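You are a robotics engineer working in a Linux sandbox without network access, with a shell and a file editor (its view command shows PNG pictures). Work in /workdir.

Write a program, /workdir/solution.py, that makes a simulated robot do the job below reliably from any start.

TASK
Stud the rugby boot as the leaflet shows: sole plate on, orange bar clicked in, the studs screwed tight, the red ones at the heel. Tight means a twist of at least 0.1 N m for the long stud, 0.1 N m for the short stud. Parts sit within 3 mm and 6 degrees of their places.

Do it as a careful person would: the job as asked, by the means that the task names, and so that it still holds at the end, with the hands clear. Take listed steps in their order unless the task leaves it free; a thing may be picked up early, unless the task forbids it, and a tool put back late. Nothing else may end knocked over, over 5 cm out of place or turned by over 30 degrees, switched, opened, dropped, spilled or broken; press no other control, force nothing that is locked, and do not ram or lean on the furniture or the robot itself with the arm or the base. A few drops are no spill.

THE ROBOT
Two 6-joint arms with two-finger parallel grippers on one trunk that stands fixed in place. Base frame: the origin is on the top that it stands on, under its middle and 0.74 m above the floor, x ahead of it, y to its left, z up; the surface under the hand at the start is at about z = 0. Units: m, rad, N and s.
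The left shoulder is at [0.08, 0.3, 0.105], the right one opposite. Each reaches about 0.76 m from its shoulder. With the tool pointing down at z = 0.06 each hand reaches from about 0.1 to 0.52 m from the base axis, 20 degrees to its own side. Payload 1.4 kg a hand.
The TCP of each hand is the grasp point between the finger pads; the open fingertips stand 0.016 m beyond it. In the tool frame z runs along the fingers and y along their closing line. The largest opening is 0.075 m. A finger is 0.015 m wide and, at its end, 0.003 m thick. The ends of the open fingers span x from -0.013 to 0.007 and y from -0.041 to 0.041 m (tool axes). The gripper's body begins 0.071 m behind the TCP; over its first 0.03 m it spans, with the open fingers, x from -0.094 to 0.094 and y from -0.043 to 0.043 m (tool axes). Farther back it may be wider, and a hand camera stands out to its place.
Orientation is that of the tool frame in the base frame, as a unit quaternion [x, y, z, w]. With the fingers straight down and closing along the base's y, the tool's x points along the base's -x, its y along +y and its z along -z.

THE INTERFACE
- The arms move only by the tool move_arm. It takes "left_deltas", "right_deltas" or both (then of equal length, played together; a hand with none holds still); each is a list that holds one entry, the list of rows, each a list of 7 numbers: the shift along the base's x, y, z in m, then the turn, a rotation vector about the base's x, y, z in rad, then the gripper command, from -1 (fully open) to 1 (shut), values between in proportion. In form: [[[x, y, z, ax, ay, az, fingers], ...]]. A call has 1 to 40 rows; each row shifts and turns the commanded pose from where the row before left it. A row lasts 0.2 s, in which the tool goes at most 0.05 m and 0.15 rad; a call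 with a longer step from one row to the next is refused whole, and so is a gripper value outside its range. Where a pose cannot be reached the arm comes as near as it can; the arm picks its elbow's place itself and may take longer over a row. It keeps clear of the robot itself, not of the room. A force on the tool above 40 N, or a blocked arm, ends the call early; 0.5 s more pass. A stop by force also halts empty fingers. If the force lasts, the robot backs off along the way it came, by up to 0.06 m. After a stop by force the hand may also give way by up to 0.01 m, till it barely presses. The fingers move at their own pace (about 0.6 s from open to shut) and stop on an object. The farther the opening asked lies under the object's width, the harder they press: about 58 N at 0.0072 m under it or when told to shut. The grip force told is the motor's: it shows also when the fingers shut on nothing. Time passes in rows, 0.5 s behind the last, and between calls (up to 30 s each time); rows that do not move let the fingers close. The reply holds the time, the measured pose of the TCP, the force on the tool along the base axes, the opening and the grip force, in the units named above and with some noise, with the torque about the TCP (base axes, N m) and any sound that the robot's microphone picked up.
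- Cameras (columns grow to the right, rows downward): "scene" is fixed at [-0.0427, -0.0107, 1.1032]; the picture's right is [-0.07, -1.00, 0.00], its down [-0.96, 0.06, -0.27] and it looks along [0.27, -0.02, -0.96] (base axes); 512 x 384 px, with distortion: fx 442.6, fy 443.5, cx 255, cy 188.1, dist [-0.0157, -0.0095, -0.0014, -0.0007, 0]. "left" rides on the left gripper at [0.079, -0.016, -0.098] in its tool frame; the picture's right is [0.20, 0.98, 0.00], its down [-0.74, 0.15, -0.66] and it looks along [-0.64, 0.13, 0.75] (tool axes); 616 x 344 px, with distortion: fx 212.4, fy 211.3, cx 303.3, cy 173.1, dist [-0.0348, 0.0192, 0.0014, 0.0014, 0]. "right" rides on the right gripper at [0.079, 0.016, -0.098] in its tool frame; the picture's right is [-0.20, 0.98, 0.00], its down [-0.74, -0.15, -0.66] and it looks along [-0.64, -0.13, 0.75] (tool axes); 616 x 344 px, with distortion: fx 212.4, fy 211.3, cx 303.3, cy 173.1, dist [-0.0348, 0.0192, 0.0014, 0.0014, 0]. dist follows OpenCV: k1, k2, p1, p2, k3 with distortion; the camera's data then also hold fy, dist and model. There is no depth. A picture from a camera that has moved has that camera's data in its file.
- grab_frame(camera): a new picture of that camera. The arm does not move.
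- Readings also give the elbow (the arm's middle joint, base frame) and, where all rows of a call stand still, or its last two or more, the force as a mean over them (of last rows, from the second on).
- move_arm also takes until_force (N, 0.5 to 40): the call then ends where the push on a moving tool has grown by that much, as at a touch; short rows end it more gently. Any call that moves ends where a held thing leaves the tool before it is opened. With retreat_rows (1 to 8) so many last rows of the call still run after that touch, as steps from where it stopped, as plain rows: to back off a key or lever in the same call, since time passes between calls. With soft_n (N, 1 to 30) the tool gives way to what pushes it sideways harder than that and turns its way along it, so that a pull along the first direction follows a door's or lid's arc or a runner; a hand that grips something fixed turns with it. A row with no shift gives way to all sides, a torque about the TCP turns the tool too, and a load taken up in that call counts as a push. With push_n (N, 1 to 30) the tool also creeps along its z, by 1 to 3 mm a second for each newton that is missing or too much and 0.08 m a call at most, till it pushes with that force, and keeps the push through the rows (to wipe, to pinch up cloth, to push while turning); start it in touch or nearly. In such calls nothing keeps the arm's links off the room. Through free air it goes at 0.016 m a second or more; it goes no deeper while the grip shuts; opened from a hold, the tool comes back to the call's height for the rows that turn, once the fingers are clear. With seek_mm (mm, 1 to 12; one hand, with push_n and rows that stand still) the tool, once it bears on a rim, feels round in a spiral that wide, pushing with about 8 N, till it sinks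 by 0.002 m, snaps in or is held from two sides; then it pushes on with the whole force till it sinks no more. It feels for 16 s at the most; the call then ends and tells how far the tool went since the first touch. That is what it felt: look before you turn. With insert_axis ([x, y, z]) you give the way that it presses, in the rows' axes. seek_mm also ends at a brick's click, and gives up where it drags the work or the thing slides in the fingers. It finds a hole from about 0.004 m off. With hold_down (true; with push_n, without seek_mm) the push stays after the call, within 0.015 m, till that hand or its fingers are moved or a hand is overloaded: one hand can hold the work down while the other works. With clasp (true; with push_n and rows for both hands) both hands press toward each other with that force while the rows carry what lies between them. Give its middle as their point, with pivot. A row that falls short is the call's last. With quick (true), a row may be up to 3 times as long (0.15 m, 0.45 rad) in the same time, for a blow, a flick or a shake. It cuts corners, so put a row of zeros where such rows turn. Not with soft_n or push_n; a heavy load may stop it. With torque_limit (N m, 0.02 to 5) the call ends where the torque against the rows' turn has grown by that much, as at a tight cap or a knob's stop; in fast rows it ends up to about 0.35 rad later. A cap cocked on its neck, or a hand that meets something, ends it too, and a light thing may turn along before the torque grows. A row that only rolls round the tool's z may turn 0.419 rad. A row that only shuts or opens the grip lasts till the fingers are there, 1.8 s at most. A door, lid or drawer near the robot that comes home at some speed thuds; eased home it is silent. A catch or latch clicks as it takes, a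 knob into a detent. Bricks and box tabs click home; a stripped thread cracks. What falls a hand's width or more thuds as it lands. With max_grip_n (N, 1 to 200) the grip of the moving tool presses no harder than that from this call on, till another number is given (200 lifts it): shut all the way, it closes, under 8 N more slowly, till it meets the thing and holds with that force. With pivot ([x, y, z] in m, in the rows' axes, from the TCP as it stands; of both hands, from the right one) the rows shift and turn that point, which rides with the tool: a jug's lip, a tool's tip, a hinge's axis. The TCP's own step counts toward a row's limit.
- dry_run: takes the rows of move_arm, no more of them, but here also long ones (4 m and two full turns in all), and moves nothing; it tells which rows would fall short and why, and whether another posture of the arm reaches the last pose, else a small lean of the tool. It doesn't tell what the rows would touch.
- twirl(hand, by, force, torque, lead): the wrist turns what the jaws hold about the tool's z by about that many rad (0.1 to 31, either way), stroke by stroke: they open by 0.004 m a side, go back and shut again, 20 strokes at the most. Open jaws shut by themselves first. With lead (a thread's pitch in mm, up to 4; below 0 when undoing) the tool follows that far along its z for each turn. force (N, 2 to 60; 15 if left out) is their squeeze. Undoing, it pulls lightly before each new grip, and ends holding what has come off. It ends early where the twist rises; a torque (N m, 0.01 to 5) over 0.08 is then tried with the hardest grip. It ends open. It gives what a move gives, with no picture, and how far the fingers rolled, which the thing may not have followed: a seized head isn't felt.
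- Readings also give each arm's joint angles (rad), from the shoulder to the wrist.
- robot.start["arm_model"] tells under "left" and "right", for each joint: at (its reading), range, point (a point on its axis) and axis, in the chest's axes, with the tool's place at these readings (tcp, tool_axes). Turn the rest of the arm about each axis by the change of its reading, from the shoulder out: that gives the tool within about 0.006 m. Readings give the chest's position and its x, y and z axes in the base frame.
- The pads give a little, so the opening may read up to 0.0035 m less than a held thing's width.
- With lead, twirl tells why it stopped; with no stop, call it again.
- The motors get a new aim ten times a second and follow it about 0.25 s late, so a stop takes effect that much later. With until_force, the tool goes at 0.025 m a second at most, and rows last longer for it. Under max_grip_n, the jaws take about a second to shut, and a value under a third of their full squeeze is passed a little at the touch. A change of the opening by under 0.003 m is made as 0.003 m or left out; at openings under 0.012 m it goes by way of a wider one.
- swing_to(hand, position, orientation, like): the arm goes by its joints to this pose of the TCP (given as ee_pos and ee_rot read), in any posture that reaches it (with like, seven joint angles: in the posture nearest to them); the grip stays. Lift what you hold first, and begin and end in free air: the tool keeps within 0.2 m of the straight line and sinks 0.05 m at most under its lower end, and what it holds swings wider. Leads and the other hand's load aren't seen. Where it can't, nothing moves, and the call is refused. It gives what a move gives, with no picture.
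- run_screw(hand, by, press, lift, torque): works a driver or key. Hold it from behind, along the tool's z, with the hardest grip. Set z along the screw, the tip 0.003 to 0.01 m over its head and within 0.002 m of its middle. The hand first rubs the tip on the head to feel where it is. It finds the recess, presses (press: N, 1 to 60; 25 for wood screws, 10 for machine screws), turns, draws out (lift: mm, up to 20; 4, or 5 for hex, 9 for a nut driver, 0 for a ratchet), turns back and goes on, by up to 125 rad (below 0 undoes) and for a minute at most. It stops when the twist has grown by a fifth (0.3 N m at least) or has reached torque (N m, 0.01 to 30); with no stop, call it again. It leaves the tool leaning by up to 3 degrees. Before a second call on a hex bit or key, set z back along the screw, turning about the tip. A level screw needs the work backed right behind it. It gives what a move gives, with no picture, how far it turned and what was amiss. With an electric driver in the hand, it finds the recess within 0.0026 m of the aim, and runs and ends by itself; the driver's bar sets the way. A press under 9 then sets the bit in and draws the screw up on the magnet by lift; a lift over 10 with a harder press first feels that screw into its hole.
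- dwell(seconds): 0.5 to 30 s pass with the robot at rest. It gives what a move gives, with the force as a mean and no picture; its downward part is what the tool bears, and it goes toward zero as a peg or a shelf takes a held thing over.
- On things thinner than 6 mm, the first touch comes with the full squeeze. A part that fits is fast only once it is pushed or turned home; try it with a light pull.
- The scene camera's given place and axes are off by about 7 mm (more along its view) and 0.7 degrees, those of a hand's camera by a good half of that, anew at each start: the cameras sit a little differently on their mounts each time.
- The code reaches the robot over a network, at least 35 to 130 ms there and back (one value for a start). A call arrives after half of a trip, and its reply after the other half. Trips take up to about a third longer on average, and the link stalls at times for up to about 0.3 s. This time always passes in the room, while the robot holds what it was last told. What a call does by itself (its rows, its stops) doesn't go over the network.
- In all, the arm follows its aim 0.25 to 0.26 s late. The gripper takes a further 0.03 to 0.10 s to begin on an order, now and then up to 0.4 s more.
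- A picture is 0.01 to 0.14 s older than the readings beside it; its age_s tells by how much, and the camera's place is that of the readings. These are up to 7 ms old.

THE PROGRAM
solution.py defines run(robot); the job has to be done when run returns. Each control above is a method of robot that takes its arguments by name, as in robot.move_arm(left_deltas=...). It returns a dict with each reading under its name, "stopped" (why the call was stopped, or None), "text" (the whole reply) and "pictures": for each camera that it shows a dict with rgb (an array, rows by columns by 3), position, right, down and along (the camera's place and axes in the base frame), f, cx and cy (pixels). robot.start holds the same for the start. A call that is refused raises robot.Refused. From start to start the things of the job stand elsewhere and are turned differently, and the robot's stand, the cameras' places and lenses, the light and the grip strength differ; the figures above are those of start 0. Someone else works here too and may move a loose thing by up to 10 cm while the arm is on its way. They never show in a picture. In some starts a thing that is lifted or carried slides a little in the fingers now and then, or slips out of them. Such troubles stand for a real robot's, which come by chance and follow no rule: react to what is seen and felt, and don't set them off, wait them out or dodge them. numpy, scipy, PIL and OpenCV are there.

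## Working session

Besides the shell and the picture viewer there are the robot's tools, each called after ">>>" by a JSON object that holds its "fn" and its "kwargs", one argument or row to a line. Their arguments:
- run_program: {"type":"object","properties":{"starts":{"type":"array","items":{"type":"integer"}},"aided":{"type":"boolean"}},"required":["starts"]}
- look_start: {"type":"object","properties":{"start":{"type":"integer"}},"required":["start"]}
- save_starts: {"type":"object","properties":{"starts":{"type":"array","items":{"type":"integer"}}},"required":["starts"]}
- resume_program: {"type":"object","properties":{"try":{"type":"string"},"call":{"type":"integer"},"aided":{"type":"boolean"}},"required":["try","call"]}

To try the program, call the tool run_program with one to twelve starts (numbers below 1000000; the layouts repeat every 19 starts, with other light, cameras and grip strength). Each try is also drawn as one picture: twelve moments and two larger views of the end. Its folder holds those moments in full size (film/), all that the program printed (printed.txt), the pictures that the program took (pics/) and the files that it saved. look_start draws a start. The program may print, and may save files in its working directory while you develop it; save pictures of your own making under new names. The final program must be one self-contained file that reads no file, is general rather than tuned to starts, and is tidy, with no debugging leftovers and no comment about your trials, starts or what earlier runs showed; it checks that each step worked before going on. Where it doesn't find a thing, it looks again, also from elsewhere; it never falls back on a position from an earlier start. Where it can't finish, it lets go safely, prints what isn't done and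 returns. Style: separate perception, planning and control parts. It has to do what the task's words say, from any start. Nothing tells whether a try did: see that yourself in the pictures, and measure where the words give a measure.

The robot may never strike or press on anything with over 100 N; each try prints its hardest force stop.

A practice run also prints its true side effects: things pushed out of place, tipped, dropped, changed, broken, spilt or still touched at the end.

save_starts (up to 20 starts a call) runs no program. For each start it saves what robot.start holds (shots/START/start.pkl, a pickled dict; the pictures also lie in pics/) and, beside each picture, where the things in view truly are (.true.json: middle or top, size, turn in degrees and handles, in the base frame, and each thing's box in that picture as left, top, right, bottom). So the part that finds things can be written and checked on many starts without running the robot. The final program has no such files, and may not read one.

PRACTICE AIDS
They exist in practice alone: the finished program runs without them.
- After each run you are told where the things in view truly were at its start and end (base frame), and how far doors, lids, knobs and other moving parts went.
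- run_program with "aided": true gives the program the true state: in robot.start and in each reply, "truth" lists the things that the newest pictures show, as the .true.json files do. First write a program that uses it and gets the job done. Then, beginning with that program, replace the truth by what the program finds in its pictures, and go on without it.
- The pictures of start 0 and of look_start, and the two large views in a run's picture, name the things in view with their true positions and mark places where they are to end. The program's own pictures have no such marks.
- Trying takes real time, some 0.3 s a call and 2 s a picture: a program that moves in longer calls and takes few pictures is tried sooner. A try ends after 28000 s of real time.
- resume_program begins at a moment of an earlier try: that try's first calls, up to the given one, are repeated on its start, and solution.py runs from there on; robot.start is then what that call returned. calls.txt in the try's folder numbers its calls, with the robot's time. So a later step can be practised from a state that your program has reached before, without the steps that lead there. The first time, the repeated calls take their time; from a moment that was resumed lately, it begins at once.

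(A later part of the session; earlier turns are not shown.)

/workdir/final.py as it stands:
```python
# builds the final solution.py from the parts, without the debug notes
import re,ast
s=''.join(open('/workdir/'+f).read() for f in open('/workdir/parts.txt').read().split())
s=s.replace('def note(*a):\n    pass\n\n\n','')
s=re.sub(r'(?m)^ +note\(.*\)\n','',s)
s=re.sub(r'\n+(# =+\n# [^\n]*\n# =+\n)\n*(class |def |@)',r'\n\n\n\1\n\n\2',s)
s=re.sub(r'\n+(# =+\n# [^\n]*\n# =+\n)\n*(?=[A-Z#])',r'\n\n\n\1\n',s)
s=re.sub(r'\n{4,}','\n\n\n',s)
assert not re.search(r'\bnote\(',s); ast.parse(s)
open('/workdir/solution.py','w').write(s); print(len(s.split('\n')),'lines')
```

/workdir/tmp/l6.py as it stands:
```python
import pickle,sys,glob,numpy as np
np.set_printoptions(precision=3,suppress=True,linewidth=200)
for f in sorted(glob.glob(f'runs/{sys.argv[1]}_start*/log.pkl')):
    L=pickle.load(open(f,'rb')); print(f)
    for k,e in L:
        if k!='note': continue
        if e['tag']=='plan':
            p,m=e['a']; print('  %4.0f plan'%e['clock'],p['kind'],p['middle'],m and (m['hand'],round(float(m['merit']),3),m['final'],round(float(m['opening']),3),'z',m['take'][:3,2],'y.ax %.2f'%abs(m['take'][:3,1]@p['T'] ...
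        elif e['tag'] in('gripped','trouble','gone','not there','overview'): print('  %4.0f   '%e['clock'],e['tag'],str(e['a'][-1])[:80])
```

>>> {"fn": "run_program", "kwargs": {
  "starts": [5,24,43,62,81,214,17,36,55,226,63,82],
  "aided": true
}}

```text
start 5: the program ran to its end; ended at 261 s after 101 calls; force stops 0; side effects: none; picture: runs/066_start5/film.png
truly, at the start (base frame, m): sole plate middle [0.411, 0.406, 0.015], turned -26.0 degrees; torsion bar middle [0.279, 0.244, 0.007], turned -178.0 degrees; long stud middle [0.343, -0.141, 0.009], turned 94.0 degrees; long stud middle [0.13, -0.232, 0.009], turned 115.0 degrees; short stud middle [0.206, -0.162, 0.02], turned -116.0 degrees; short stud middle [0.183, -0.208, 0.02], turned -116.0 degrees; short stud middle [0.394, -0.296, 0.009], turned 180.0 degrees; short stud middle [0.439, -0.31, 0.009], turned 39.0 degrees; sole plate rest middle [0.413, 0.41, 0.006], turned -26.0 degrees; stud holder middle [0.207, -0.22, 0.008], turned -116.0 degrees; leaflet middle [0.555, -0.02, 0.133], turned -101.0 degrees
truly, at the end (base frame, m): sole plate middle [0.411, 0.406, 0.015], turned -26.0 degrees; torsion bar middle [0.279, 0.244, 0.007], turned -178.0 degrees; long stud middle [0.343, -0.141, 0.009], turned 94.0 degrees; long stud middle [0.18, -0.362, 0.009], turned -4.0 degrees; short stud middle [0.23, -0.176, 0.02], turned -120.0 degrees; short stud middle [0.204, -0.221, 0.02], turned -120.0 degrees; short stud middle [0.394, -0.296, 0.009], turned 180.0 degrees; short stud middle [0.439, -0.31, 0.009], turned 39.0 degrees; sole plate rest middle [0.413, 0.41, 0.006], turned -26.0 degrees; stud holder middle [0.227, -0.235, 0.008], turned -120.0 degrees
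result None shoved True

start 24: the program ran to its end; ended at 272 s after 120 calls; force stops 0; side effects: none; picture: runs/066_start24/film.png
truly, at the start (base frame, m): sole plate middle [0.411, 0.406, 0.015], turned -26.0 degrees; torsion bar middle [0.279, 0.244, 0.007], turned -178.0 degrees; long stud middle [0.343, -0.141, 0.009], turned 94.0 degrees; long stud middle [0.13, -0.232, 0.009], turned 115.0 degrees; short stud middle [0.206, -0.162, 0.02], turned -116.0 degrees; short stud middle [0.183, -0.208, 0.02], turned -116.0 degrees; short stud middle [0.394, -0.296, 0.009], turned 180.0 degrees; short stud middle [0.439, -0.31, 0.009], turned 39.0 degrees; sole plate rest middle [0.413, 0.41, 0.006], turned -26.0 degrees; stud holder middle [0.207, -0.22, 0.008], turned -116.0 degrees; leaflet middle [0.555, -0.02, 0.133], turned -101.0 degrees
truly, at the end (base frame, m): sole plate middle [0.411, 0.406, 0.015], turned -26.0 degrees; torsion bar middle [0.279, 0.244, 0.007], turned -178.0 degrees; long stud middle [0.343, -0.141, 0.009], turned 94.0 degrees; long stud middle [0.134, -0.138, 0.009], turned 96.0 degrees; short stud middle [0.225, -0.172, 0.02], turned -115.0 degrees; short stud middle [0.203, -0.22, 0.02], turned -115.0 degrees; short stud middle [0.394, -0.296, 0.009], turned 180.0 degrees; short stud middle [0.439, -0.31, 0.009], turned 39.0 degrees; sole plate rest middle [0.413, 0.41, 0.006], turned -26.0 degrees; stud holder middle [0.228, -0.231, 0.008], turned -115.0 degrees
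result None shoved True

start 43: the program ran to its end; ended at 254 s after 106 calls; force stops 0; side effects: none; picture: runs/066_start43/film.png
truly, at the start (base frame, m): sole plate middle [0.411, 0.406, 0.015], turned -26.0 degrees; torsion bar middle [0.279, 0.244, 0.007], turned -178.0 degrees; long stud middle [0.343, -0.141, 0.009], turned 94.0 degrees; long stud middle [0.13, -0.232, 0.009], turned 115.0 degrees; short stud middle [0.206, -0.162, 0.02], turned -116.0 degrees; short stud middle [0.183, -0.208, 0.02], turned -116.0 degrees; short stud middle [0.394, -0.296, 0.009], turned 180.0 degrees; short stud middle [0.439, -0.31, 0.009], turned 39.0 degrees; sole plate rest middle [0.413, 0.41, 0.006], turned -26.0 degrees; stud holder middle [0.207, -0.22, 0.008], turned -116.0 degrees; leaflet middle [0.555, -0.02, 0.133], turned -101.0 degrees
truly, at the end (base frame, m): sole plate middle [0.411, 0.406, 0.015], turned -26.0 degrees; torsion bar middle [0.279, 0.244, 0.007], turned -178.0 degrees; long stud middle [0.343, -0.141, 0.009], turned 94.0 degrees; long stud middle [0.18, -0.359, 0.009], turned -19.0 degrees; short stud middle [0.394, -0.296, 0.009], turned 180.0 degrees; short stud middle [0.439, -0.31, 0.009], turned 39.0 degrees; sole plate rest middle [0.413, 0.41, 0.006], turned -26.0 degrees; stud holder middle [0.23, -0.232, 0.008], turned -115.0 degrees
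result None shoved True

start 62: the program ran to its end; ended at 264 s after 107 calls; force stops 0; side effects: none; picture: runs/066_start62/film.png
truly, at the start (base frame, m): sole plate middle [0.411, 0.406, 0.015], turned -26.0 degrees; torsion bar middle [0.279, 0.244, 0.007], turned -178.0 degrees; long stud middle [0.343, -0.141, 0.009], turned 94.0 degrees; short stud middle [0.206, -0.162, 0.02], turned -116.0 degrees; short stud middle [0.183, -0.208, 0.02], turned -116.0 degrees; short stud middle [0.394, -0.296, 0.009], turned 180.0 degrees; short stud middle [0.439, -0.31, 0.009], turned 39.0 degrees; sole plate rest middle [0.413, 0.41, 0.006], turned -26.0 degrees; stud holder middle [0.207, -0.22, 0.008], turned -116.0 degrees; leaflet middle [0.555, -0.02, 0.133], turned -101.0 degrees
truly, at the end (base frame, m): sole plate middle [0.411, 0.406, 0.015], turned -26.0 degrees; torsion bar middle [0.279, 0.244, 0.007], turned -178.0 degrees; long stud middle [0.183, -0.404, 0.009], turned -95.0 degrees; short stud middle [0.228, -0.173, 0.02], turned -117.0 degrees; short stud middle [0.205, -0.22, 0.02], turned -117.0 degrees; short stud middle [0.394, -0.296, 0.009], turned 180.0 degrees; short stud middle [0.439, -0.31, 0.009], turned 39.0 degrees; sole plate rest middle [0.413, 0.41, 0.006], turned -26.0 degrees; stud holder middle [0.228, -0.232, 0.008], turned -117.0 degrees
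result None shoved True

start 81: the program ran to its end; ended at 268 s after 105 calls; force stops 0; side effects: none; picture: runs/066_start81/film.png
truly, at the start (base frame, m): sole plate middle [0.411, 0.406, 0.015], turned -26.0 degrees; torsion bar middle [0.279, 0.244, 0.007], turned -178.0 degrees; long stud middle [0.343, -0.141, 0.009], turned 94.0 degrees; long stud middle [0.13, -0.232, 0.009], turned 115.0 degrees; short stud middle [0.206, -0.162, 0.02], turned -116.0 degrees; short stud middle [0.183, -0.208, 0.02], turned -116.0 degrees; short stud middle [0.394, -0.296, 0.009], turned 180.0 degrees; short stud middle [0.439, -0.31, 0.009], turned 39.0 degrees; sole plate rest middle [0.413, 0.41, 0.006], turned -26.0 degrees; stud holder middle [0.207, -0.22, 0.008], turned -116.0 degrees; leaflet middle [0.555, -0.02, 0.133], turned -101.0 degrees
truly, at the end (base frame, m): sole plate middle [0.411, 0.406, 0.015], turned -26.0 degrees; torsion bar middle [0.279, 0.244, 0.007], turned -178.0 degrees; long stud middle [0.343, -0.141, 0.009], turned 94.0 degrees; long stud middle [0.183, -0.36, 0.009], turned -103.0 degrees; short stud middle [0.224, -0.171, 0.02], turned -113.0 degrees; short stud middle [0.203, -0.219, 0.02], turned -113.0 degrees; short stud middle [0.394, -0.296, 0.009], turned 180.0 degrees; short stud middle [0.439, -0.31, 0.009], turned 39.0 degrees; sole plate rest middle [0.413, 0.41, 0.006], turned -26.0 degrees; stud holder middle [0.228, -0.23, 0.008], turned -113.0 degrees
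result None shoved True

start 214: the program ran to its end; ended at 263 s after 107 calls; force stops 0; side effects: none; picture: runs/066_start214/film.png
truly, at the start (base frame, m): sole plate middle [0.411, 0.406, 0.015], turned -26.0 degrees; torsion bar middle [0.279, 0.244, 0.007], turned -178.0 degrees; long stud middle [0.343, -0.141, 0.009], turned 94.0 degrees; long stud middle [0.13, -0.232, 0.009], turned 115.0 degrees; short stud middle [0.206, -0.162, 0.02], turned -116.0 degrees; short stud middle [0.183, -0.208, 0.02], turned -116.0 degrees; short stud middle [0.394, -0.296, 0.009], turned 180.0 degrees; short stud middle [0.439, -0.31, 0.009], turned 39.0 degrees; sole plate rest middle [0.413, 0.41, 0.006], turned -26.0 degrees; stud holder middle [0.207, -0.22, 0.008], turned -116.0 degrees; leaflet middle [0.555, -0.02, 0.133], turned -101.0 degrees
truly, at the end (base frame, m): sole plate middle [0.411, 0.406, 0.015], turned -26.0 degrees; torsion bar middle [0.279, 0.244, 0.007], turned -178.0 degrees; short stud middle [0.394, -0.296, 0.009], turned 180.0 degrees; short stud middle [0.439, -0.31, 0.009], turned 39.0 degrees; sole plate rest middle [0.413, 0.41, 0.006], turned -26.0 degrees; stud holder middle [0.222, -0.231, 0.008], turned -117.0 degrees
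result None shoved True

start 17: the program ran to its end; ended at 180 s after 74 calls; force stops 0; side effects: none; picture: runs/066_start17/film.png
truly, at the start (base frame, m): sole plate middle [0.264, 0.414, 0.015], turned 14.0 degrees; torsion bar middle [0.076, 0.125, 0.007], turned -89.0 degrees; long stud middle [0.405, -0.099, 0.009], turned 89.0 degrees; long stud middle [0.13, -0.255, 0.009], turned -43.0 degrees; short stud middle [0.209, -0.097, 0.009], turned 50.0 degrees; short stud middle [0.309, -0.136, 0.009], turned -7.0 degrees; short stud middle [0.303, -0.272, 0.02], turned -90.0 degrees; short stud middle [0.303, -0.324, 0.02], turned -90.0 degrees; stud holder middle [0.275, -0.272, 0.008], turned -90.0 degrees; sole plate rest middle [0.263, 0.417, 0.006], turned 14.0 degrees; leaflet middle [0.604, 0.053, 0.133], turned -83.0 degrees
truly, at the end (base frame, m): sole plate middle [0.264, 0.414, 0.015], turned 14.0 degrees; torsion bar middle [0.076, 0.125, 0.007], turned -89.0 degrees; long stud middle [0.405, -0.099, 0.009], turned 89.0 degrees; long stud middle [0.19, -0.411, 0.009], turned -70.0 degrees; short stud middle [0.209, -0.097, 0.009], turned 50.0 degrees; short stud middle [0.309, -0.136, 0.009], turned -7.0 degrees; short stud middle [0.303, -0.272, 0.02], turned -90.0 degrees; short stud middle [0.303, -0.324, 0.02], turned -90.0 degrees; sole plate rest middle [0.263, 0.417, 0.006], turned 14.0 degrees; stud holder middle [0.275, -0.272, 0.008], turned -90.0 degrees
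result None shoved False

start 36: the program ran to its end; ended at 165 s after 74 calls; force stops 0; side effects: none; picture: runs/066_start36/film.png
truly, at the start (base frame, m): sole plate middle [0.264, 0.414, 0.015], turned 14.0 degrees; torsion bar middle [0.076, 0.125, 0.007], turned -89.0 degrees; long stud middle [0.405, -0.099, 0.009], turned 89.0 degrees; long stud middle [0.13, -0.255, 0.009], turned -43.0 degrees; short stud middle [0.209, -0.097, 0.009], turned 50.0 degrees; short stud middle [0.309, -0.136, 0.009], turned -7.0 degrees; short stud middle [0.303, -0.272, 0.02], turned -90.0 degrees; short stud middle [0.303, -0.324, 0.02], turned -90.0 degrees; stud holder middle [0.275, -0.272, 0.008], turned -90.0 degrees; sole plate rest middle [0.263, 0.417, 0.006], turned 14.0 degrees; leaflet middle [0.604, 0.053, 0.133], turned -83.0 degrees
truly, at the end (base frame, m): sole plate middle [0.264, 0.414, 0.015], turned 14.0 degrees; torsion bar middle [0.076, 0.125, 0.007], turned -89.0 degrees; long stud middle [0.405, -0.099, 0.009], turned 89.0 degrees; long stud middle [0.179, -0.408, 0.009], turned -8.0 degrees; short stud middle [0.209, -0.097, 0.009], turned 50.0 degrees; short stud middle [0.309, -0.136, 0.009], turned -7.0 degrees; short stud middle [0.303, -0.272, 0.02], turned -90.0 degrees; short stud middle [0.303, -0.324, 0.02], turned -90.0 degrees; sole plate rest middle [0.263, 0.417, 0.006], turned 14.0 degrees; stud holder middle [0.275, -0.272, 0.008], turned -90.0 degrees
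result None shoved False

start 55: the program ran to its end; ended at 171 s after 73 calls; force stops 0; side effects: none; picture: runs/066_start55/film.png
truly, at the start (base frame, m): sole plate middle [0.264, 0.414, 0.015], turned 14.0 degrees; torsion bar middle [0.076, 0.125, 0.007], turned -89.0 degrees; long stud middle [0.405, -0.099, 0.009], turned 89.0 degrees; long stud middle [0.13, -0.255, 0.009], turned -43.0 degrees; short stud middle [0.209, -0.097, 0.009], turned 50.0 degrees; short stud middle [0.309, -0.136, 0.009], turned -7.0 degrees; short stud middle [0.303, -0.272, 0.02], turned -90.0 degrees; short stud middle [0.303, -0.324, 0.02], turned -90.0 degrees; stud holder middle [0.275, -0.272, 0.008], turned -90.0 degrees; sole plate rest middle [0.263, 0.417, 0.006], turned 14.0 degrees; leaflet middle [0.604, 0.053, 0.133], turned -83.0 degrees
truly, at the end (base frame, m): sole plate middle [0.264, 0.414, 0.015], turned 14.0 degrees; torsion bar middle [0.076, 0.125, 0.007], turned -89.0 degrees; long stud middle [0.405, -0.099, 0.009], turned 89.0 degrees; long stud middle [0.181, -0.405, 0.009], turned -3.0 degrees; short stud middle [0.209, -0.097, 0.009], turned 50.0 degrees; short stud middle [0.309, -0.136, 0.009], turned -7.0 degrees; short stud middle [0.303, -0.272, 0.02], turned -90.0 degrees; short stud middle [0.303, -0.324, 0.02], turned -90.0 degrees; stud holder middle [0.275, -0.272, 0.008], turned -90.0 degrees
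result None shoved False

start 226: the program ran to its end; ended at 172 s after 73 calls; force stops 0; side effects: none; picture: runs/066_start226/film.png
truly, at the start (base frame, m): sole plate middle [0.264, 0.414, 0.015], turned 14.0 degrees; torsion bar middle [0.076, 0.125, 0.007], turned -89.0 degrees; long stud middle [0.405, -0.099, 0.009], turned 89.0 degrees; long stud middle [0.13, -0.255, 0.009], turned -43.0 degrees; short stud middle [0.209, -0.097, 0.009], turned 50.0 degrees; short stud middle [0.309, -0.136, 0.009], turned -7.0 degrees; short stud middle [0.303, -0.272, 0.02], turned -90.0 degrees; short stud middle [0.303, -0.324, 0.02], turned -90.0 degrees; stud holder middle [0.275, -0.272, 0.008], turned -90.0 degrees; sole plate rest middle [0.263, 0.417, 0.006], turned 14.0 degrees; leaflet middle [0.604, 0.053, 0.133], turned -83.0 degrees
truly, at the end (base frame, m): sole plate middle [0.264, 0.414, 0.015], turned 14.0 degrees; torsion bar middle [0.076, 0.125, 0.007], turned -89.0 degrees; long stud middle [0.405, -0.099, 0.009], turned 89.0 degrees; long stud middle [0.177, -0.407, 0.009], turned -6.0 degrees; short stud middle [0.209, -0.097, 0.009], turned 50.0 degrees; short stud middle [0.309, -0.136, 0.009], turned -7.0 degrees; short stud middle [0.303, -0.272, 0.02], turned -90.0 degrees; short stud middle [0.303, -0.324, 0.02], turned -90.0 degrees; sole plate rest middle [0.263, 0.417, 0.006], turned 14.0 degrees; stud holder middle [0.275, -0.272, 0.008], turned -90.0 degrees
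result None shoved False

start 63: the program ran to its end; ended at 174 s after 74 calls; force stops 0; side effects: none; picture: runs/066_start63/film.png
truly, at the start (base frame, m): sole plate middle [0.347, 0.271, 0.015], turned 0.0 degrees; torsion bar middle [0.291, 0.182, 0.007], turned -26.0 degrees; long stud middle [0.347, -0.228, 0.022], turned -90.0 degrees; long stud middle [0.146, -0.289, 0.009], turned -117.0 degrees; short stud middle [0.248, -0.106, 0.009], turned -77.0 degrees; short stud middle [0.439, -0.242, 0.009], turned 122.0 degrees; short stud middle [0.473, -0.424, 0.009], turned -108.0 degrees; sole plate rest middle [0.347, 0.274, 0.006], turned 0.0 degrees; stud holder middle [0.32, -0.28, 0.008], turned -90.0 degrees; leaflet middle [0.717, -0.013, 0.133], turned -84.0 degrees
truly, at the end (base frame, m): sole plate middle [0.347, 0.271, 0.015], turned 0.0 degrees; torsion bar middle [0.291, 0.182, 0.007], turned -26.0 degrees; long stud middle [0.347, -0.228, 0.022], turned -90.0 degrees; long stud middle [0.142, -0.136, 0.009], turned 61.0 degrees; short stud middle [0.248, -0.106, 0.009], turned -77.0 degrees; short stud middle [0.157, -0.342, 0.009], turned -36.0 degrees; short stud middle [0.439, -0.242, 0.009], turned 122.0 degrees; short stud middle [0.473, -0.424, 0.009], turned -108.0 degrees; stud holder middle [0.32, -0.28, 0.008], turned -90.0 degrees; sole plate rest middle [0.347, 0.274, 0.006], turned 0.0 degrees
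result None shoved False

start 82: the program ran to its end; ended at 167 s after 73 calls; force stops 0; side effects: none; picture: runs/066_start82/film.png
truly, at the start (base frame, m): sole plate middle [0.347, 0.271, 0.015], turned 0.0 degrees; torsion bar middle [0.291, 0.182, 0.007], turned -26.0 degrees; long stud middle [0.347, -0.228, 0.022], turned -90.0 degrees; long stud middle [0.146, -0.289, 0.009], turned -117.0 degrees; short stud middle [0.248, -0.106, 0.009], turned -77.0 degrees; short stud middle [0.157, -0.342, 0.009], turned -36.0 degrees; short stud middle [0.439, -0.242, 0.009], turned 122.0 degrees; short stud middle [0.473, -0.424, 0.009], turned -108.0 degrees; sole plate rest middle [0.347, 0.274, 0.006], turned 0.0 degrees; stud holder middle [0.32, -0.28, 0.008], turned -90.0 degrees; leaflet middle [0.717, -0.013, 0.133], turned -84.0 degrees
truly, at the end (base frame, m): sole plate middle [0.347, 0.271, 0.015], turned 0.0 degrees; torsion bar middle [0.291, 0.182, 0.007], turned -26.0 degrees; long stud middle [0.347, -0.228, 0.022], turned -90.0 degrees; long stud middle [0.143, -0.138, 0.009], turned 63.0 degrees; short stud middle [0.248, -0.106, 0.009], turned -77.0 degrees; short stud middle [0.157, -0.342, 0.009], turned -36.0 degrees; short stud middle [0.439, -0.242, 0.009], turned 122.0 degrees; short stud middle [0.473, -0.424, 0.009], turned -108.0 degrees; stud holder middle [0.32, -0.28, 0.008], turned -90.0 degrees; sole plate rest middle [0.347, 0.274, 0.006], turned 0.0 degrees
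result None shoved False
```

```bash
cd /workdir && python tmp/l6.py 066 | cut -c1-150 | grep -v "True, 0.032" ; python final.py && python tmp/lint.py && python -c "import solution" && cp solution.py tmp/sol_final4.py && grep -n "note(\|pickle\|truth" solution.py | head
```

```text
runs/066_start17/log.pkl
    88 plan long [ 0.133 -0.258  0.008] ('right', 0.031, False, 0.04, 'z', array([-0.078, -0.33 , -0.941]), 'y.ax 0.76')
   114    gripped 0.0175
   145    gripped 0.0186
runs/066_start214/log.pkl
    87 plan long [ 0.134 -0.23   0.008] ('left', 1.218, False, 0.012, 'z', array([-0.211, -0.366, -0.906]), 'y.ax 0.10')
   175 plan long [ 0.135 -0.231  0.008] ('right', 0.136, False, 0.032, 'z', array([-0.297, -0.477, -0.827]), 'y.ax 0.30')
   194    gripped 0.0159
   228    gripped 0.0183
runs/066_start226/log.pkl
    88 plan long [ 0.138 -0.257  0.008] ('right', 0.093, False, 0.032, 'z', array([-0.375,  0.196, -0.906]), 'y.ax 0.25')
   113    gripped 0.0186
   139    gripped 0.0184
runs/066_start24/log.pkl
    88 plan long [ 0.135 -0.23   0.008] ('left', 1.247, False, 0.012, 'z', array([-0.211, -0.366, -0.906]), 'y.ax 0.10')
   177 plan long [ 0.136 -0.231  0.008] ('right', 0.131, False, 0.032, 'z', array([-0.276, -0.134, -0.952]), 'y.ax 0.52')
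   193    gripped 0.016
   206 plan long [ 0.136 -0.132  0.008] ('right', 0.397, False, 0.032, 'z', array([ 0.,  0., -1.]), 'y.ax 0.00')
   219    gripped 0.0182
   242    gripped 0.0182
runs/066_start36/log.pkl
    85 plan long [ 0.136 -0.258  0.008] ('right', 0.115, False, 0.032, 'z', array([-0.376,  0.194, -0.906]), 'y.ax 0.25')
   110    gripped 0.0186
   134    gripped 0.0186
runs/066_start43/log.pkl
    89 plan long [ 0.133 -0.231  0.009] ('left', 1.17, False, 0.012, 'z', array([-0.211, -0.366, -0.906]), 'y.ax 0.14')
   180 plan long [ 0.135 -0.232  0.008] ('right', 0.154, False, 0.04, 'z', array([-0.173,  0.014, -0.985]), 'y.ax 0.95')
   194    gripped 0.0275
   222    gripped 0.0184
runs/066_start5/log.pkl
    90 plan long [ 0.135 -0.229  0.009] ('left', 1.245, False, 0.012, 'z', array([-0.211, -0.366, -0.906]), 'y.ax 0.12')
   179 plan long [ 0.137 -0.229  0.008] ('right', 0.153, False, 0.032, 'z', array([-0.29 , -0.481, -0.827]), 'y.ax 0.29')
   196    gripped 0.0161
   229    gripped 0.0185
runs/066_start55/log.pkl
    87 plan long [ 0.134 -0.259  0.008] ('right', 0.061, False, 0.032, 'z', array([-0.374,  0.196, -0.906]), 'y.ax 0.25')
   112    gripped 0.0183
   138    gripped 0.0183
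runs/066_start62/log.pkl
    88 plan long [ 0.131 -0.23   0.009] ('left', 1.123, False, 0.012, 'z', array([-0.211, -0.366, -0.906]), 'y.ax 0.12')
   176 plan long [ 0.134 -0.231  0.008] ('right', 0.15, False, 0.032, 'z', array([-0.288, -0.482, -0.827]), 'y.ax 0.30')
   193    gripped 0.016
   228    gripped 0.0184
runs/066_start63/log.pkl
    92 plan long [ 0.138 -0.289  0.008] ('right', 0.041, False, 0.04, 'z', array([-0.233, -0.247, -0.941]), 'y.ax 0.86')
   109    gripped 0.026
   144    gripped 0.0184
runs/066_start81/log.pkl
    88 plan long [ 0.133 -0.23   0.009] ('left', 1.221, False, 0.012, 'z', array([-0.211, -0.366, -0.906]), 'y.ax 0.12')
   176 plan long [ 0.135 -0.231  0.008] ('right', 0.147, False, 0.032, 'z', array([-0.296, -0.477, -0.827]), 'y.ax 0.29')
   195    gripped 0.0163
   234    gripped 0.0189
runs/066_start82/log.pkl
    90 plan long [ 0.139 -0.289  0.008] ('right', 0.042, False, 0.04, 'z', array([-0.228, -0.25 , -0.941]), 'y.ax 0.86')
   106    gripped 0.0263
   138    gripped 0.0187
2563 lines
unused def run
unused arg camera q
unused arg camera lag
unused arg seen_from eye
undefined set()
long []
```

>>> {"fn": "run_program", "kwargs": {
  "starts": [233,234,235,236,237,238,239,240,241,242,243,244]
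}}

```text
start 233: the program ran to its end; ended at 2937 s after 1111 calls; force stops 0; side effects: none; picture: runs/067_start233/film.png
truly, at the start (base frame, m): sole plate middle [0.411, 0.406, 0.015], turned -26.0 degrees; torsion bar middle [0.279, 0.244, 0.007], turned -178.0 degrees; long stud middle [0.343, -0.141, 0.009], turned 94.0 degrees; long stud middle [0.13, -0.232, 0.009], turned 115.0 degrees; short stud middle [0.206, -0.162, 0.02], turned -116.0 degrees; short stud middle [0.183, -0.208, 0.02], turned -116.0 degrees; short stud middle [0.394, -0.296, 0.009], turned 180.0 degrees; short stud middle [0.439, -0.31, 0.009], turned 39.0 degrees; sole plate rest middle [0.413, 0.41, 0.006], turned -26.0 degrees; stud holder middle [0.207, -0.22, 0.008], turned -116.0 degrees; leaflet middle [0.555, -0.02, 0.133], turned -101.0 degrees
truly, at the end (base frame, m): sole plate middle [0.316, 0.05, 0.14], turned -90.0 degrees; torsion bar middle [0.319, 0.087, 0.145], turned -89.0 degrees; long stud middle [0.341, 0.155, 0.15], turned -90.0 degrees; long stud middle [0.299, 0.155, 0.15], turned -114.0 degrees; short stud middle [0.347, 0.013, 0.148], turned 180.0 degrees; short stud middle [0.287, 0.013, 0.148], turned -144.0 degrees; sole plate rest middle [0.413, 0.41, 0.006], turned -26.0 degrees; stud holder middle [0.228, -0.234, 0.008], turned -118.0 degrees
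The boot is studded.

start 234: the program ran to its end; ended at 2518 s after 899 calls; force stops 0; side effects: none; picture: runs/067_start234/film.png
truly, at the start (base frame, m): sole plate middle [0.347, 0.271, 0.015], turned 0.0 degrees; torsion bar middle [0.291, 0.182, 0.007], turned -26.0 degrees; long stud middle [0.347, -0.228, 0.022], turned -90.0 degrees; long stud middle [0.146, -0.289, 0.009], turned -117.0 degrees; short stud middle [0.248, -0.106, 0.009], turned -77.0 degrees; short stud middle [0.157, -0.342, 0.009], turned -36.0 degrees; short stud middle [0.439, -0.242, 0.009], turned 122.0 degrees; short stud middle [0.473, -0.424, 0.009], turned -108.0 degrees; sole plate rest middle [0.347, 0.274, 0.006], turned 0.0 degrees; stud holder middle [0.32, -0.28, 0.008], turned -90.0 degrees; leaflet middle [0.717, -0.013, 0.133], turned -84.0 degrees
truly, at the end (base frame, m): sole plate middle [0.366, 0.0, 0.14], turned -90.0 degrees; torsion bar middle [0.369, 0.037, 0.145], turned -90.0 degrees; long stud middle [0.392, 0.105, 0.15], turned -32.0 degrees; long stud middle [0.349, 0.105, 0.15], turned 180.0 degrees; short stud middle [0.338, -0.097, 0.148], turned 172.0 degrees; short stud middle [0.388, -0.097, 0.148], turned -144.0 degrees; short stud middle [0.397, -0.037, 0.148], turned -154.0 degrees; short stud middle [0.337, -0.037, 0.148], turned -153.0 degrees; stud holder middle [0.32, -0.28, 0.008], turned -90.0 degrees; sole plate rest middle [0.347, 0.274, 0.006], turned 0.0 degrees
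The boot is studded.

start 235: the program ran to its end; ended at 2988 s after 1182 calls; force stops 0; side effects: none; picture: runs/067_start235/film.png
truly, at the start (base frame, m): sole plate middle [0.512, 0.452, 0.015], turned -15.0 degrees; torsion bar middle [0.382, 0.372, 0.007], turned 158.0 degrees; long stud middle [0.226, 0.018, 0.022], turned -135.0 degrees; long stud middle [0.168, -0.101, 0.009], turned 126.0 degrees; short stud middle [0.221, 0.143, 0.009], turned 73.0 degrees; short stud middle [0.167, 0.106, 0.009], turned -176.0 degrees; short stud middle [0.259, -0.049, 0.009], turned -148.0 degrees; short stud middle [0.156, -0.221, 0.009], turned -43.0 degrees; sole plate rest middle [0.513, 0.456, 0.006], turned -15.0 degrees; leaflet middle [0.551, -0.039, 0.133], turned -138.0 degrees; stud holder middle [0.169, 0.0, 0.008], turned -135.0 degrees
truly, at the end (base frame, m): sole plate middle [0.4, 0.165, 0.14], turned -135.0 degrees; torsion bar middle [0.428, 0.19, 0.145], turned -135.0 degrees; long stud middle [0.493, 0.222, 0.15], turned -84.0 degrees; long stud middle [0.462, 0.252, 0.15], turned -55.0 degrees; short stud middle [0.354, 0.16, 0.148], turned -159.0 degrees; short stud middle [0.396, 0.117, 0.148], turned 108.0 degrees; short stud middle [0.312, 0.117, 0.148], turned 136.0 degrees; short stud middle [0.348, 0.082, 0.148], turned 172.0 degrees; sole plate rest middle [0.513, 0.456, 0.006], turned -15.0 degrees
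The boot is studded.

start 236: the program ran to its end; ended at 2374 s after 821 calls; force stops 0; side effects: none; picture: runs/067_start236/film.png
truly, at the start (base frame, m): sole plate middle [0.298, 0.267, 0.015], turned 1.0 degrees; torsion bar middle [0.218, 0.02, 0.007], turned 64.0 degrees; long stud middle [0.35, -0.223, 0.009], turned -33.0 degrees; long stud middle [0.241, -0.47, 0.009], turned 0.0 degrees; short stud middle [0.185, -0.107, 0.009], turned -77.0 degrees; short stud middle [0.221, -0.182, 0.009], turned -65.0 degrees; short stud middle [0.427, -0.338, 0.009], turned -63.0 degrees; short stud middle [0.315, -0.465, 0.009], turned 19.0 degrees; stud holder middle [0.27, -0.33, 0.008], turned -90.0 degrees; sole plate rest middle [0.298, 0.27, 0.006], turned 1.0 degrees; leaflet middle [0.55, -0.066, 0.133], turned -111.0 degrees
truly, at the end (base frame, m): sole plate middle [0.317, -0.05, 0.14], turned -90.0 degrees; torsion bar middle [0.319, -0.013, 0.145], turned 89.0 degrees; long stud middle [0.341, 0.055, 0.15], turned -144.0 degrees; long stud middle [0.298, 0.055, 0.15], turned -137.0 degrees; short stud middle [0.288, -0.147, 0.148], turned -98.0 degrees; short stud middle [0.287, -0.087, 0.148], turned 153.0 degrees; short stud middle [0.347, -0.087, 0.148], turned -156.0 degrees; short stud middle [0.338, -0.147, 0.148], turned -153.0 degrees; stud holder middle [0.27, -0.33, 0.008], turned -90.0 degrees; sole plate rest middle [0.298, 0.27, 0.006], turned 1.0 degrees
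The boot is studded.

start 237: the program ran to its end; ended at 2460 s after 899 calls; force stops 0; side effects: none; picture: runs/067_start237/film.png
truly, at the start (base frame, m): sole plate middle [0.291, 0.404, 0.015], turned -7.0 degrees; torsion bar middle [0.319, 0.226, 0.007], turned 96.0 degrees; long stud middle [0.541, -0.187, 0.009], turned -54.0 degrees; long stud middle [0.205, -0.254, 0.009], turned 99.0 degrees; short stud middle [0.227, -0.069, 0.009], turned -124.0 degrees; short stud middle [0.293, -0.23, 0.02], turned -90.0 degrees; short stud middle [0.347, -0.23, 0.02], turned -90.0 degrees; short stud middle [0.452, -0.301, 0.009], turned 2.0 degrees; stud holder middle [0.32, -0.23, 0.008], turned -90.0 degrees; sole plate rest middle [0.291, 0.407, 0.006], turned -7.0 degrees; leaflet middle [0.728, 0.129, 0.133], turned -92.0 degrees
truly, at the end (base frame, m): sole plate middle [0.366, 0.05, 0.14], turned -90.0 degrees; torsion bar middle [0.369, 0.087, 0.145], turned 91.0 degrees; long stud middle [0.348, 0.155, 0.15], turned -140.0 degrees; long stud middle [0.391, 0.155, 0.15], turned -116.0 degrees; short stud middle [0.397, 0.013, 0.148], turned -125.0 degrees; short stud middle [0.338, -0.047, 0.148], turned 43.0 degrees; short stud middle [0.388, -0.047, 0.148], turned 180.0 degrees; short stud middle [0.337, 0.013, 0.148], turned -125.0 degrees; sole plate rest middle [0.291, 0.407, 0.006], turned -7.0 degrees; stud holder middle [0.32, -0.23, 0.008], turned -90.0 degrees
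The boot is studded.

start 238: the program ran to its end; ended at 2506 s after 897 calls; force stops 0; side effects: none; picture: runs/067_start238/film.png
truly, at the start (base frame, m): sole plate middle [0.418, 0.365, 0.015], turned 28.0 degrees; torsion bar middle [0.189, 0.168, 0.007], turned -121.0 degrees; long stud middle [0.252, -0.069, 0.009], turned 122.0 degrees; long stud middle [0.415, -0.436, 0.009], turned 85.0 degrees; short stud middle [0.2, -0.111, 0.009], turned -66.0 degrees; short stud middle [0.347, -0.28, 0.02], turned -90.0 degrees; short stud middle [0.494, -0.345, 0.009], turned 71.0 degrees; sole plate rest middle [0.417, 0.368, 0.006], turned 28.0 degrees; stud holder middle [0.32, -0.28, 0.008], turned -90.0 degrees; leaflet middle [0.651, -0.037, 0.133], turned -78.0 degrees
truly, at the end (base frame, m): sole plate middle [0.367, 0.0, 0.14], turned -90.0 degrees; torsion bar middle [0.369, 0.037, 0.145], turned -89.0 degrees; long stud middle [0.391, 0.105, 0.15], turned -113.0 degrees; long stud middle [0.348, 0.105, 0.15], turned -144.0 degrees; short stud middle [0.388, -0.097, 0.148], turned -170.0 degrees; short stud middle [0.338, -0.097, 0.148], turned -106.0 degrees; stud holder middle [0.319, -0.281, 0.008], turned -90.0 degrees; sole plate rest middle [0.417, 0.368, 0.006], turned 28.0 degrees
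The boot is studded.

start 239: the program ran to its end; ended at 2661 s after 977 calls; force stops 0; side effects: none; picture: runs/067_start239/film.png
truly, at the start (base frame, m): sole plate middle [0.256, 0.443, 0.015], turned -21.0 degrees; long stud middle [0.42, -0.092, 0.009], turned 114.0 degrees; long stud middle [0.364, -0.164, 0.009], turned 84.0 degrees; short stud middle [0.233, -0.088, 0.02], turned -124.0 degrees; short stud middle [0.204, -0.131, 0.02], turned -124.0 degrees; short stud middle [0.537, -0.064, 0.009], turned -59.0 degrees; short stud middle [0.473, -0.236, 0.009], turned 115.0 degrees; sole plate rest middle [0.257, 0.446, 0.006], turned -21.0 degrees; stud holder middle [0.226, -0.146, 0.008], turned -124.0 degrees; leaflet middle [0.708, -0.008, 0.133], turned -82.0 degrees
truly, at the end (base frame, m): sole plate middle [0.366, 0.1, 0.14], turned -90.0 degrees; torsion bar middle [0.369, 0.137, 0.145], turned 90.0 degrees; long stud middle [0.391, 0.205, 0.15], turned 173.0 degrees; long stud middle [0.349, 0.205, 0.15], turned -99.0 degrees; short stud middle [0.388, 0.003, 0.148], turned -78.0 degrees; short stud middle [0.338, 0.003, 0.148], turned -137.0 degrees; short stud middle [0.337, 0.063, 0.148], turned -97.0 degrees; short stud middle [0.397, 0.063, 0.148], turned -133.0 degrees; sole plate rest middle [0.257, 0.446, 0.006], turned -21.0 degrees; stud holder middle [0.227, -0.146, 0.008], turned -124.0 degrees
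The boot is studded.

start 240: the program ran to its end; ended at 2723 s after 961 calls; force stops 0; side effects: none; picture: runs/067_start240/film.png
truly, at the start (base frame, m): sole plate middle [0.278, 0.281, 0.015], turned -20.0 degrees; torsion bar middle [0.291, 0.002, 0.007], turned 143.0 degrees; long stud middle [0.467, -0.267, 0.009], turned -88.0 degrees; long stud middle [0.306, -0.369, 0.009], turned 95.0 degrees; short stud middle [0.215, -0.154, 0.02], turned -73.0 degrees; short stud middle [0.363, -0.25, 0.009], turned 166.0 degrees; short stud middle [0.41, -0.28, 0.009], turned 134.0 degrees; short stud middle [0.465, -0.311, 0.009], turned 135.0 degrees; sole plate rest middle [0.279, 0.284, 0.006], turned -20.0 degrees; stud holder middle [0.256, -0.196, 0.008], turned -73.0 degrees; leaflet middle [0.656, -0.077, 0.133], turned -98.0 degrees
truly, at the end (base frame, m): sole plate middle [0.367, 0.0, 0.14], turned -90.0 degrees; torsion bar middle [0.369, 0.037, 0.145], turned -90.0 degrees; long stud middle [0.391, 0.105, 0.15], turned -117.0 degrees; long stud middle [0.348, 0.105, 0.15], turned -137.0 degrees; short stud middle [0.338, -0.097, 0.148], turned 6.0 degrees; short stud middle [0.388, -0.097, 0.148], turned -154.0 degrees; short stud middle [0.337, -0.037, 0.148], turned -148.0 degrees; short stud middle [0.397, -0.037, 0.148], turned -151.0 degrees; sole plate rest middle [0.279, 0.284, 0.006], turned -20.0 degrees; stud holder middle [0.256, -0.196, 0.008], turned -72.0 degrees
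The boot is studded.

start 241: the program ran to its end; ended at 2399 s after 825 calls; force stops 0; side effects: none; picture: runs/067_start241/film.png
truly, at the start (base frame, m): sole plate middle [0.471, 0.344, 0.015], turned 13.0 degrees; torsion bar middle [0.429, 0.222, 0.007], turned 162.0 degrees; long stud middle [0.421, -0.171, 0.009], turned 179.0 degrees; long stud middle [0.21, -0.265, 0.009], turned 72.0 degrees; short stud middle [0.248, -0.104, 0.009], turned -170.0 degrees; short stud middle [0.409, -0.274, 0.009], turned 143.0 degrees; short stud middle [0.413, -0.381, 0.009], turned -174.0 degrees; stud holder middle [0.32, -0.28, 0.008], turned -90.0 degrees; sole plate rest middle [0.471, 0.347, 0.006], turned 13.0 degrees; leaflet middle [0.602, -0.118, 0.133], turned -77.0 degrees
truly, at the end (base frame, m): sole plate middle [0.367, 0.0, 0.14], turned -90.0 degrees; short stud middle [0.397, -0.037, 0.148], turned -125.0 degrees; short stud middle [0.337, -0.037, 0.148], turned -152.0 degrees; short stud middle [0.388, -0.097, 0.148], turned -169.0 degrees; short stud middle [0.338, -0.097, 0.148], turned -161.0 degrees; stud holder middle [0.32, -0.28, 0.008], turned -90.0 degrees; sole plate rest middle [0.471, 0.347, 0.006], turned 13.0 degrees
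The boot is studded.

start 242: the program ran to its end; ended at 2399 s after 814 calls; force stops 0; side effects: none; picture: runs/067_start242/film.png
truly, at the start (base frame, m): sole plate middle [0.408, 0.268, 0.015], turned 23.0 degrees; torsion bar middle [0.15, 0.08, 0.007], turned -60.0 degrees; long stud middle [0.463, -0.284, 0.009], turned -174.0 degrees; long stud middle [0.289, -0.428, 0.022], turned -81.0 degrees; short stud middle [0.238, -0.238, 0.009], turned -180.0 degrees; short stud middle [0.281, -0.376, 0.02], turned -81.0 degrees; short stud middle [0.399, -0.355, 0.009], turned 7.0 degrees; short stud middle [0.506, -0.363, 0.009], turned -31.0 degrees; sole plate rest middle [0.407, 0.271, 0.006], turned 23.0 degrees; stud holder middle [0.307, -0.373, 0.008], turned -81.0 degrees; leaflet middle [0.666, -0.163, 0.133], turned -88.0 degrees
truly, at the end (base frame, m): sole plate middle [0.366, -0.1, 0.14], turned -90.0 degrees; torsion bar middle [0.369, -0.063, 0.145], turned -90.0 degrees; long stud middle [0.391, 0.005, 0.15], turned -153.0 degrees; long stud middle [0.348, 0.005, 0.15], turned 16.0 degrees; short stud middle [0.397, -0.137, 0.148], turned -165.0 degrees; short stud middle [0.338, -0.197, 0.148], turned -77.0 degrees; short stud middle [0.337, -0.137, 0.148], turned -177.0 degrees; short stud middle [0.388, -0.197, 0.148], turned -179.0 degrees; stud holder middle [0.306, -0.373, 0.008], turned -81.0 degrees; sole plate rest middle [0.407, 0.271, 0.006], turned 23.0 degrees
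The boot is studded.

start 243: the program ran to its end; ended at 2409 s after 849 calls; force stops 0; side effects: none; picture: runs/067_start243/film.png
truly, at the start (base frame, m): sole plate middle [0.464, 0.459, 0.015], turned -4.0 degrees; torsion bar middle [0.221, 0.155, 0.007], turned 23.0 degrees; long stud middle [0.438, -0.046, 0.009], turned -55.0 degrees; long stud middle [0.186, -0.234, 0.009], turned -147.0 degrees; short stud middle [0.352, -0.077, 0.009], turned 123.0 degrees; short stud middle [0.3, -0.104, 0.009], turned 105.0 degrees; short stud middle [0.327, -0.212, 0.02], turned -74.0 degrees; short stud middle [0.341, -0.262, 0.02], turned -74.0 degrees; stud holder middle [0.301, -0.22, 0.008], turned -74.0 degrees; sole plate rest middle [0.464, 0.463, 0.006], turned -4.0 degrees; leaflet middle [0.718, 0.034, 0.133], turned -86.0 degrees
truly, at the end (base frame, m): sole plate middle [0.366, 0.1, 0.14], turned -90.0 degrees; torsion bar middle [0.369, 0.137, 0.145], turned -90.0 degrees; long stud middle [0.348, 0.205, 0.15], turned -137.0 degrees; long stud middle [0.391, 0.205, 0.15], turned 162.0 degrees; short stud middle [0.338, 0.003, 0.148], turned -148.0 degrees; short stud middle [0.397, 0.063, 0.148], turned -136.0 degrees; short stud middle [0.388, 0.003, 0.148], turned 30.0 degrees; short stud middle [0.337, 0.063, 0.148], turned 38.0 degrees; stud holder middle [0.301, -0.221, 0.008], turned -75.0 degrees; sole plate rest middle [0.464, 0.463, 0.006], turned -4.0 degrees
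The boot is studded.

start 244: the program ran to its end; ended at 2445 s after 903 calls; force stops 0; side effects: none; picture: runs/067_start244/film.png
truly, at the start (base frame, m): sole plate middle [0.389, 0.276, 0.015], turned -19.0 degrees; torsion bar middle [0.192, -0.034, 0.007], turned -91.0 degrees; long stud middle [0.461, -0.176, 0.009], turned 25.0 degrees; long stud middle [0.155, -0.373, 0.009], turned -63.0 degrees; short stud middle [0.191, -0.146, 0.009], turned 12.0 degrees; short stud middle [0.256, -0.294, 0.01], turned 124.0 degrees; short stud middle [0.524, -0.318, 0.009], turned -65.0 degrees; short stud middle [0.343, -0.457, 0.009], turned 55.0 degrees; sole plate rest middle [0.39, 0.279, 0.006], turned -19.0 degrees; stud holder middle [0.32, -0.33, 0.008], turned -90.0 degrees; leaflet middle [0.649, -0.064, 0.133], turned -97.0 degrees
truly, at the end (base frame, m): sole plate middle [0.366, -0.05, 0.14], turned -90.0 degrees; torsion bar middle [0.369, -0.013, 0.145], turned -90.0 degrees; long stud middle [0.391, 0.055, 0.15], turned 176.0 degrees; long stud middle [0.348, 0.055, 0.15], turned -148.0 degrees; short stud middle [0.397, -0.087, 0.148], turned -137.0 degrees; short stud middle [0.338, -0.147, 0.148], turned 108.0 degrees; short stud middle [0.337, -0.087, 0.148], turned -158.0 degrees; short stud middle [0.388, -0.147, 0.148], turned -166.0 degrees; stud holder middle [0.321, -0.331, 0.008], turned -91.0 degrees; sole plate rest middle [0.39, 0.279, 0.006], turned -19.0 degrees
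The boot is studded.
```

```bash
cd /workdir && cmp solution.py runs/067_start233/solution.py && cmp solution.py tmp/sol_final4.py && ls runs/067_start233/film | tail -20; ls runs/067_start233/pics | tail -6; cat tmp/tl.py; cat tmp/sheet.py
```

```text
00_0s.png
01_56s.png
02_150s.png
03_246s.png
04_389s.png
05_749s.png
06_926s.png
07_1272s.png
08_1567s.png
09_1937s.png
10_2651s.png
11_2937s.png
942_right.json
942_right.png
944_right.json
944_right.png
957_right.json
957_right.png
import sys; sys.path.insert(0,'tmp')
from sheet import *
for run in sys.argv[1].split(','):
    fs=pics(run)[3:]
    C=[l.split() for l in open(f'runs/{run}/calls.txt')]
    g=[l for l in C if l[3]=='grab_frame']; out=[]; prev=0
    other=[f'{l[0]}:{l[3]}' for l in C if l[3] not in('grab_frame','move_arm')]
    for l,f in zip(g,fs):
        n=int(l[0])-prev-1; prev=int(l[0]); b=os.path.basename(f)[:-4]
        out.append((f'({n}) ' if n>3 else '')+b.split('_')[0]+b.split('_')[1][0].upper())
    print(run,other,' '.join(out[13:]))
import sys,glob,os,json
from PIL import Image,ImageDraw
def pics(run):
    fs=sorted(glob.glob(f'runs/{run}/pics/*.png'),key=lambda f:(int(os.path.basename(f).split('_')[0]),f))
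    return fs
if __name__=='__main__':
    run=sys.argv[1]; fs=pics(run)
    sel=[f for f in fs if any(int(a.split('-')[0])<=int(os.path.basename(f).split('_')[0])<=int(a.split('-')[-1]) for a in sys.argv[2].split(','))]
    if len(sys.argv)>3: sel=[f for f in sel if any(k in f for k in sys.argv[3].split(','))]
    n=len(sel); cols=2 if n<=6 else 3; w,h=(616,344) if cols==2 else (520,290)
    S=Image.new('RGB',(cols*w,((n+cols-1)//cols)*h))
    for i,f in enumerate(sel):
        im=Image.open(f).convert('RGB').resize((w,h)); ImageDraw.Draw(im).text((4,4),os.path.basename(f),fill='yellow'); S.paste(im,((i%cols)*w,(i//cols)*h))
    S.save('tmp/a.png'); print(n)
```

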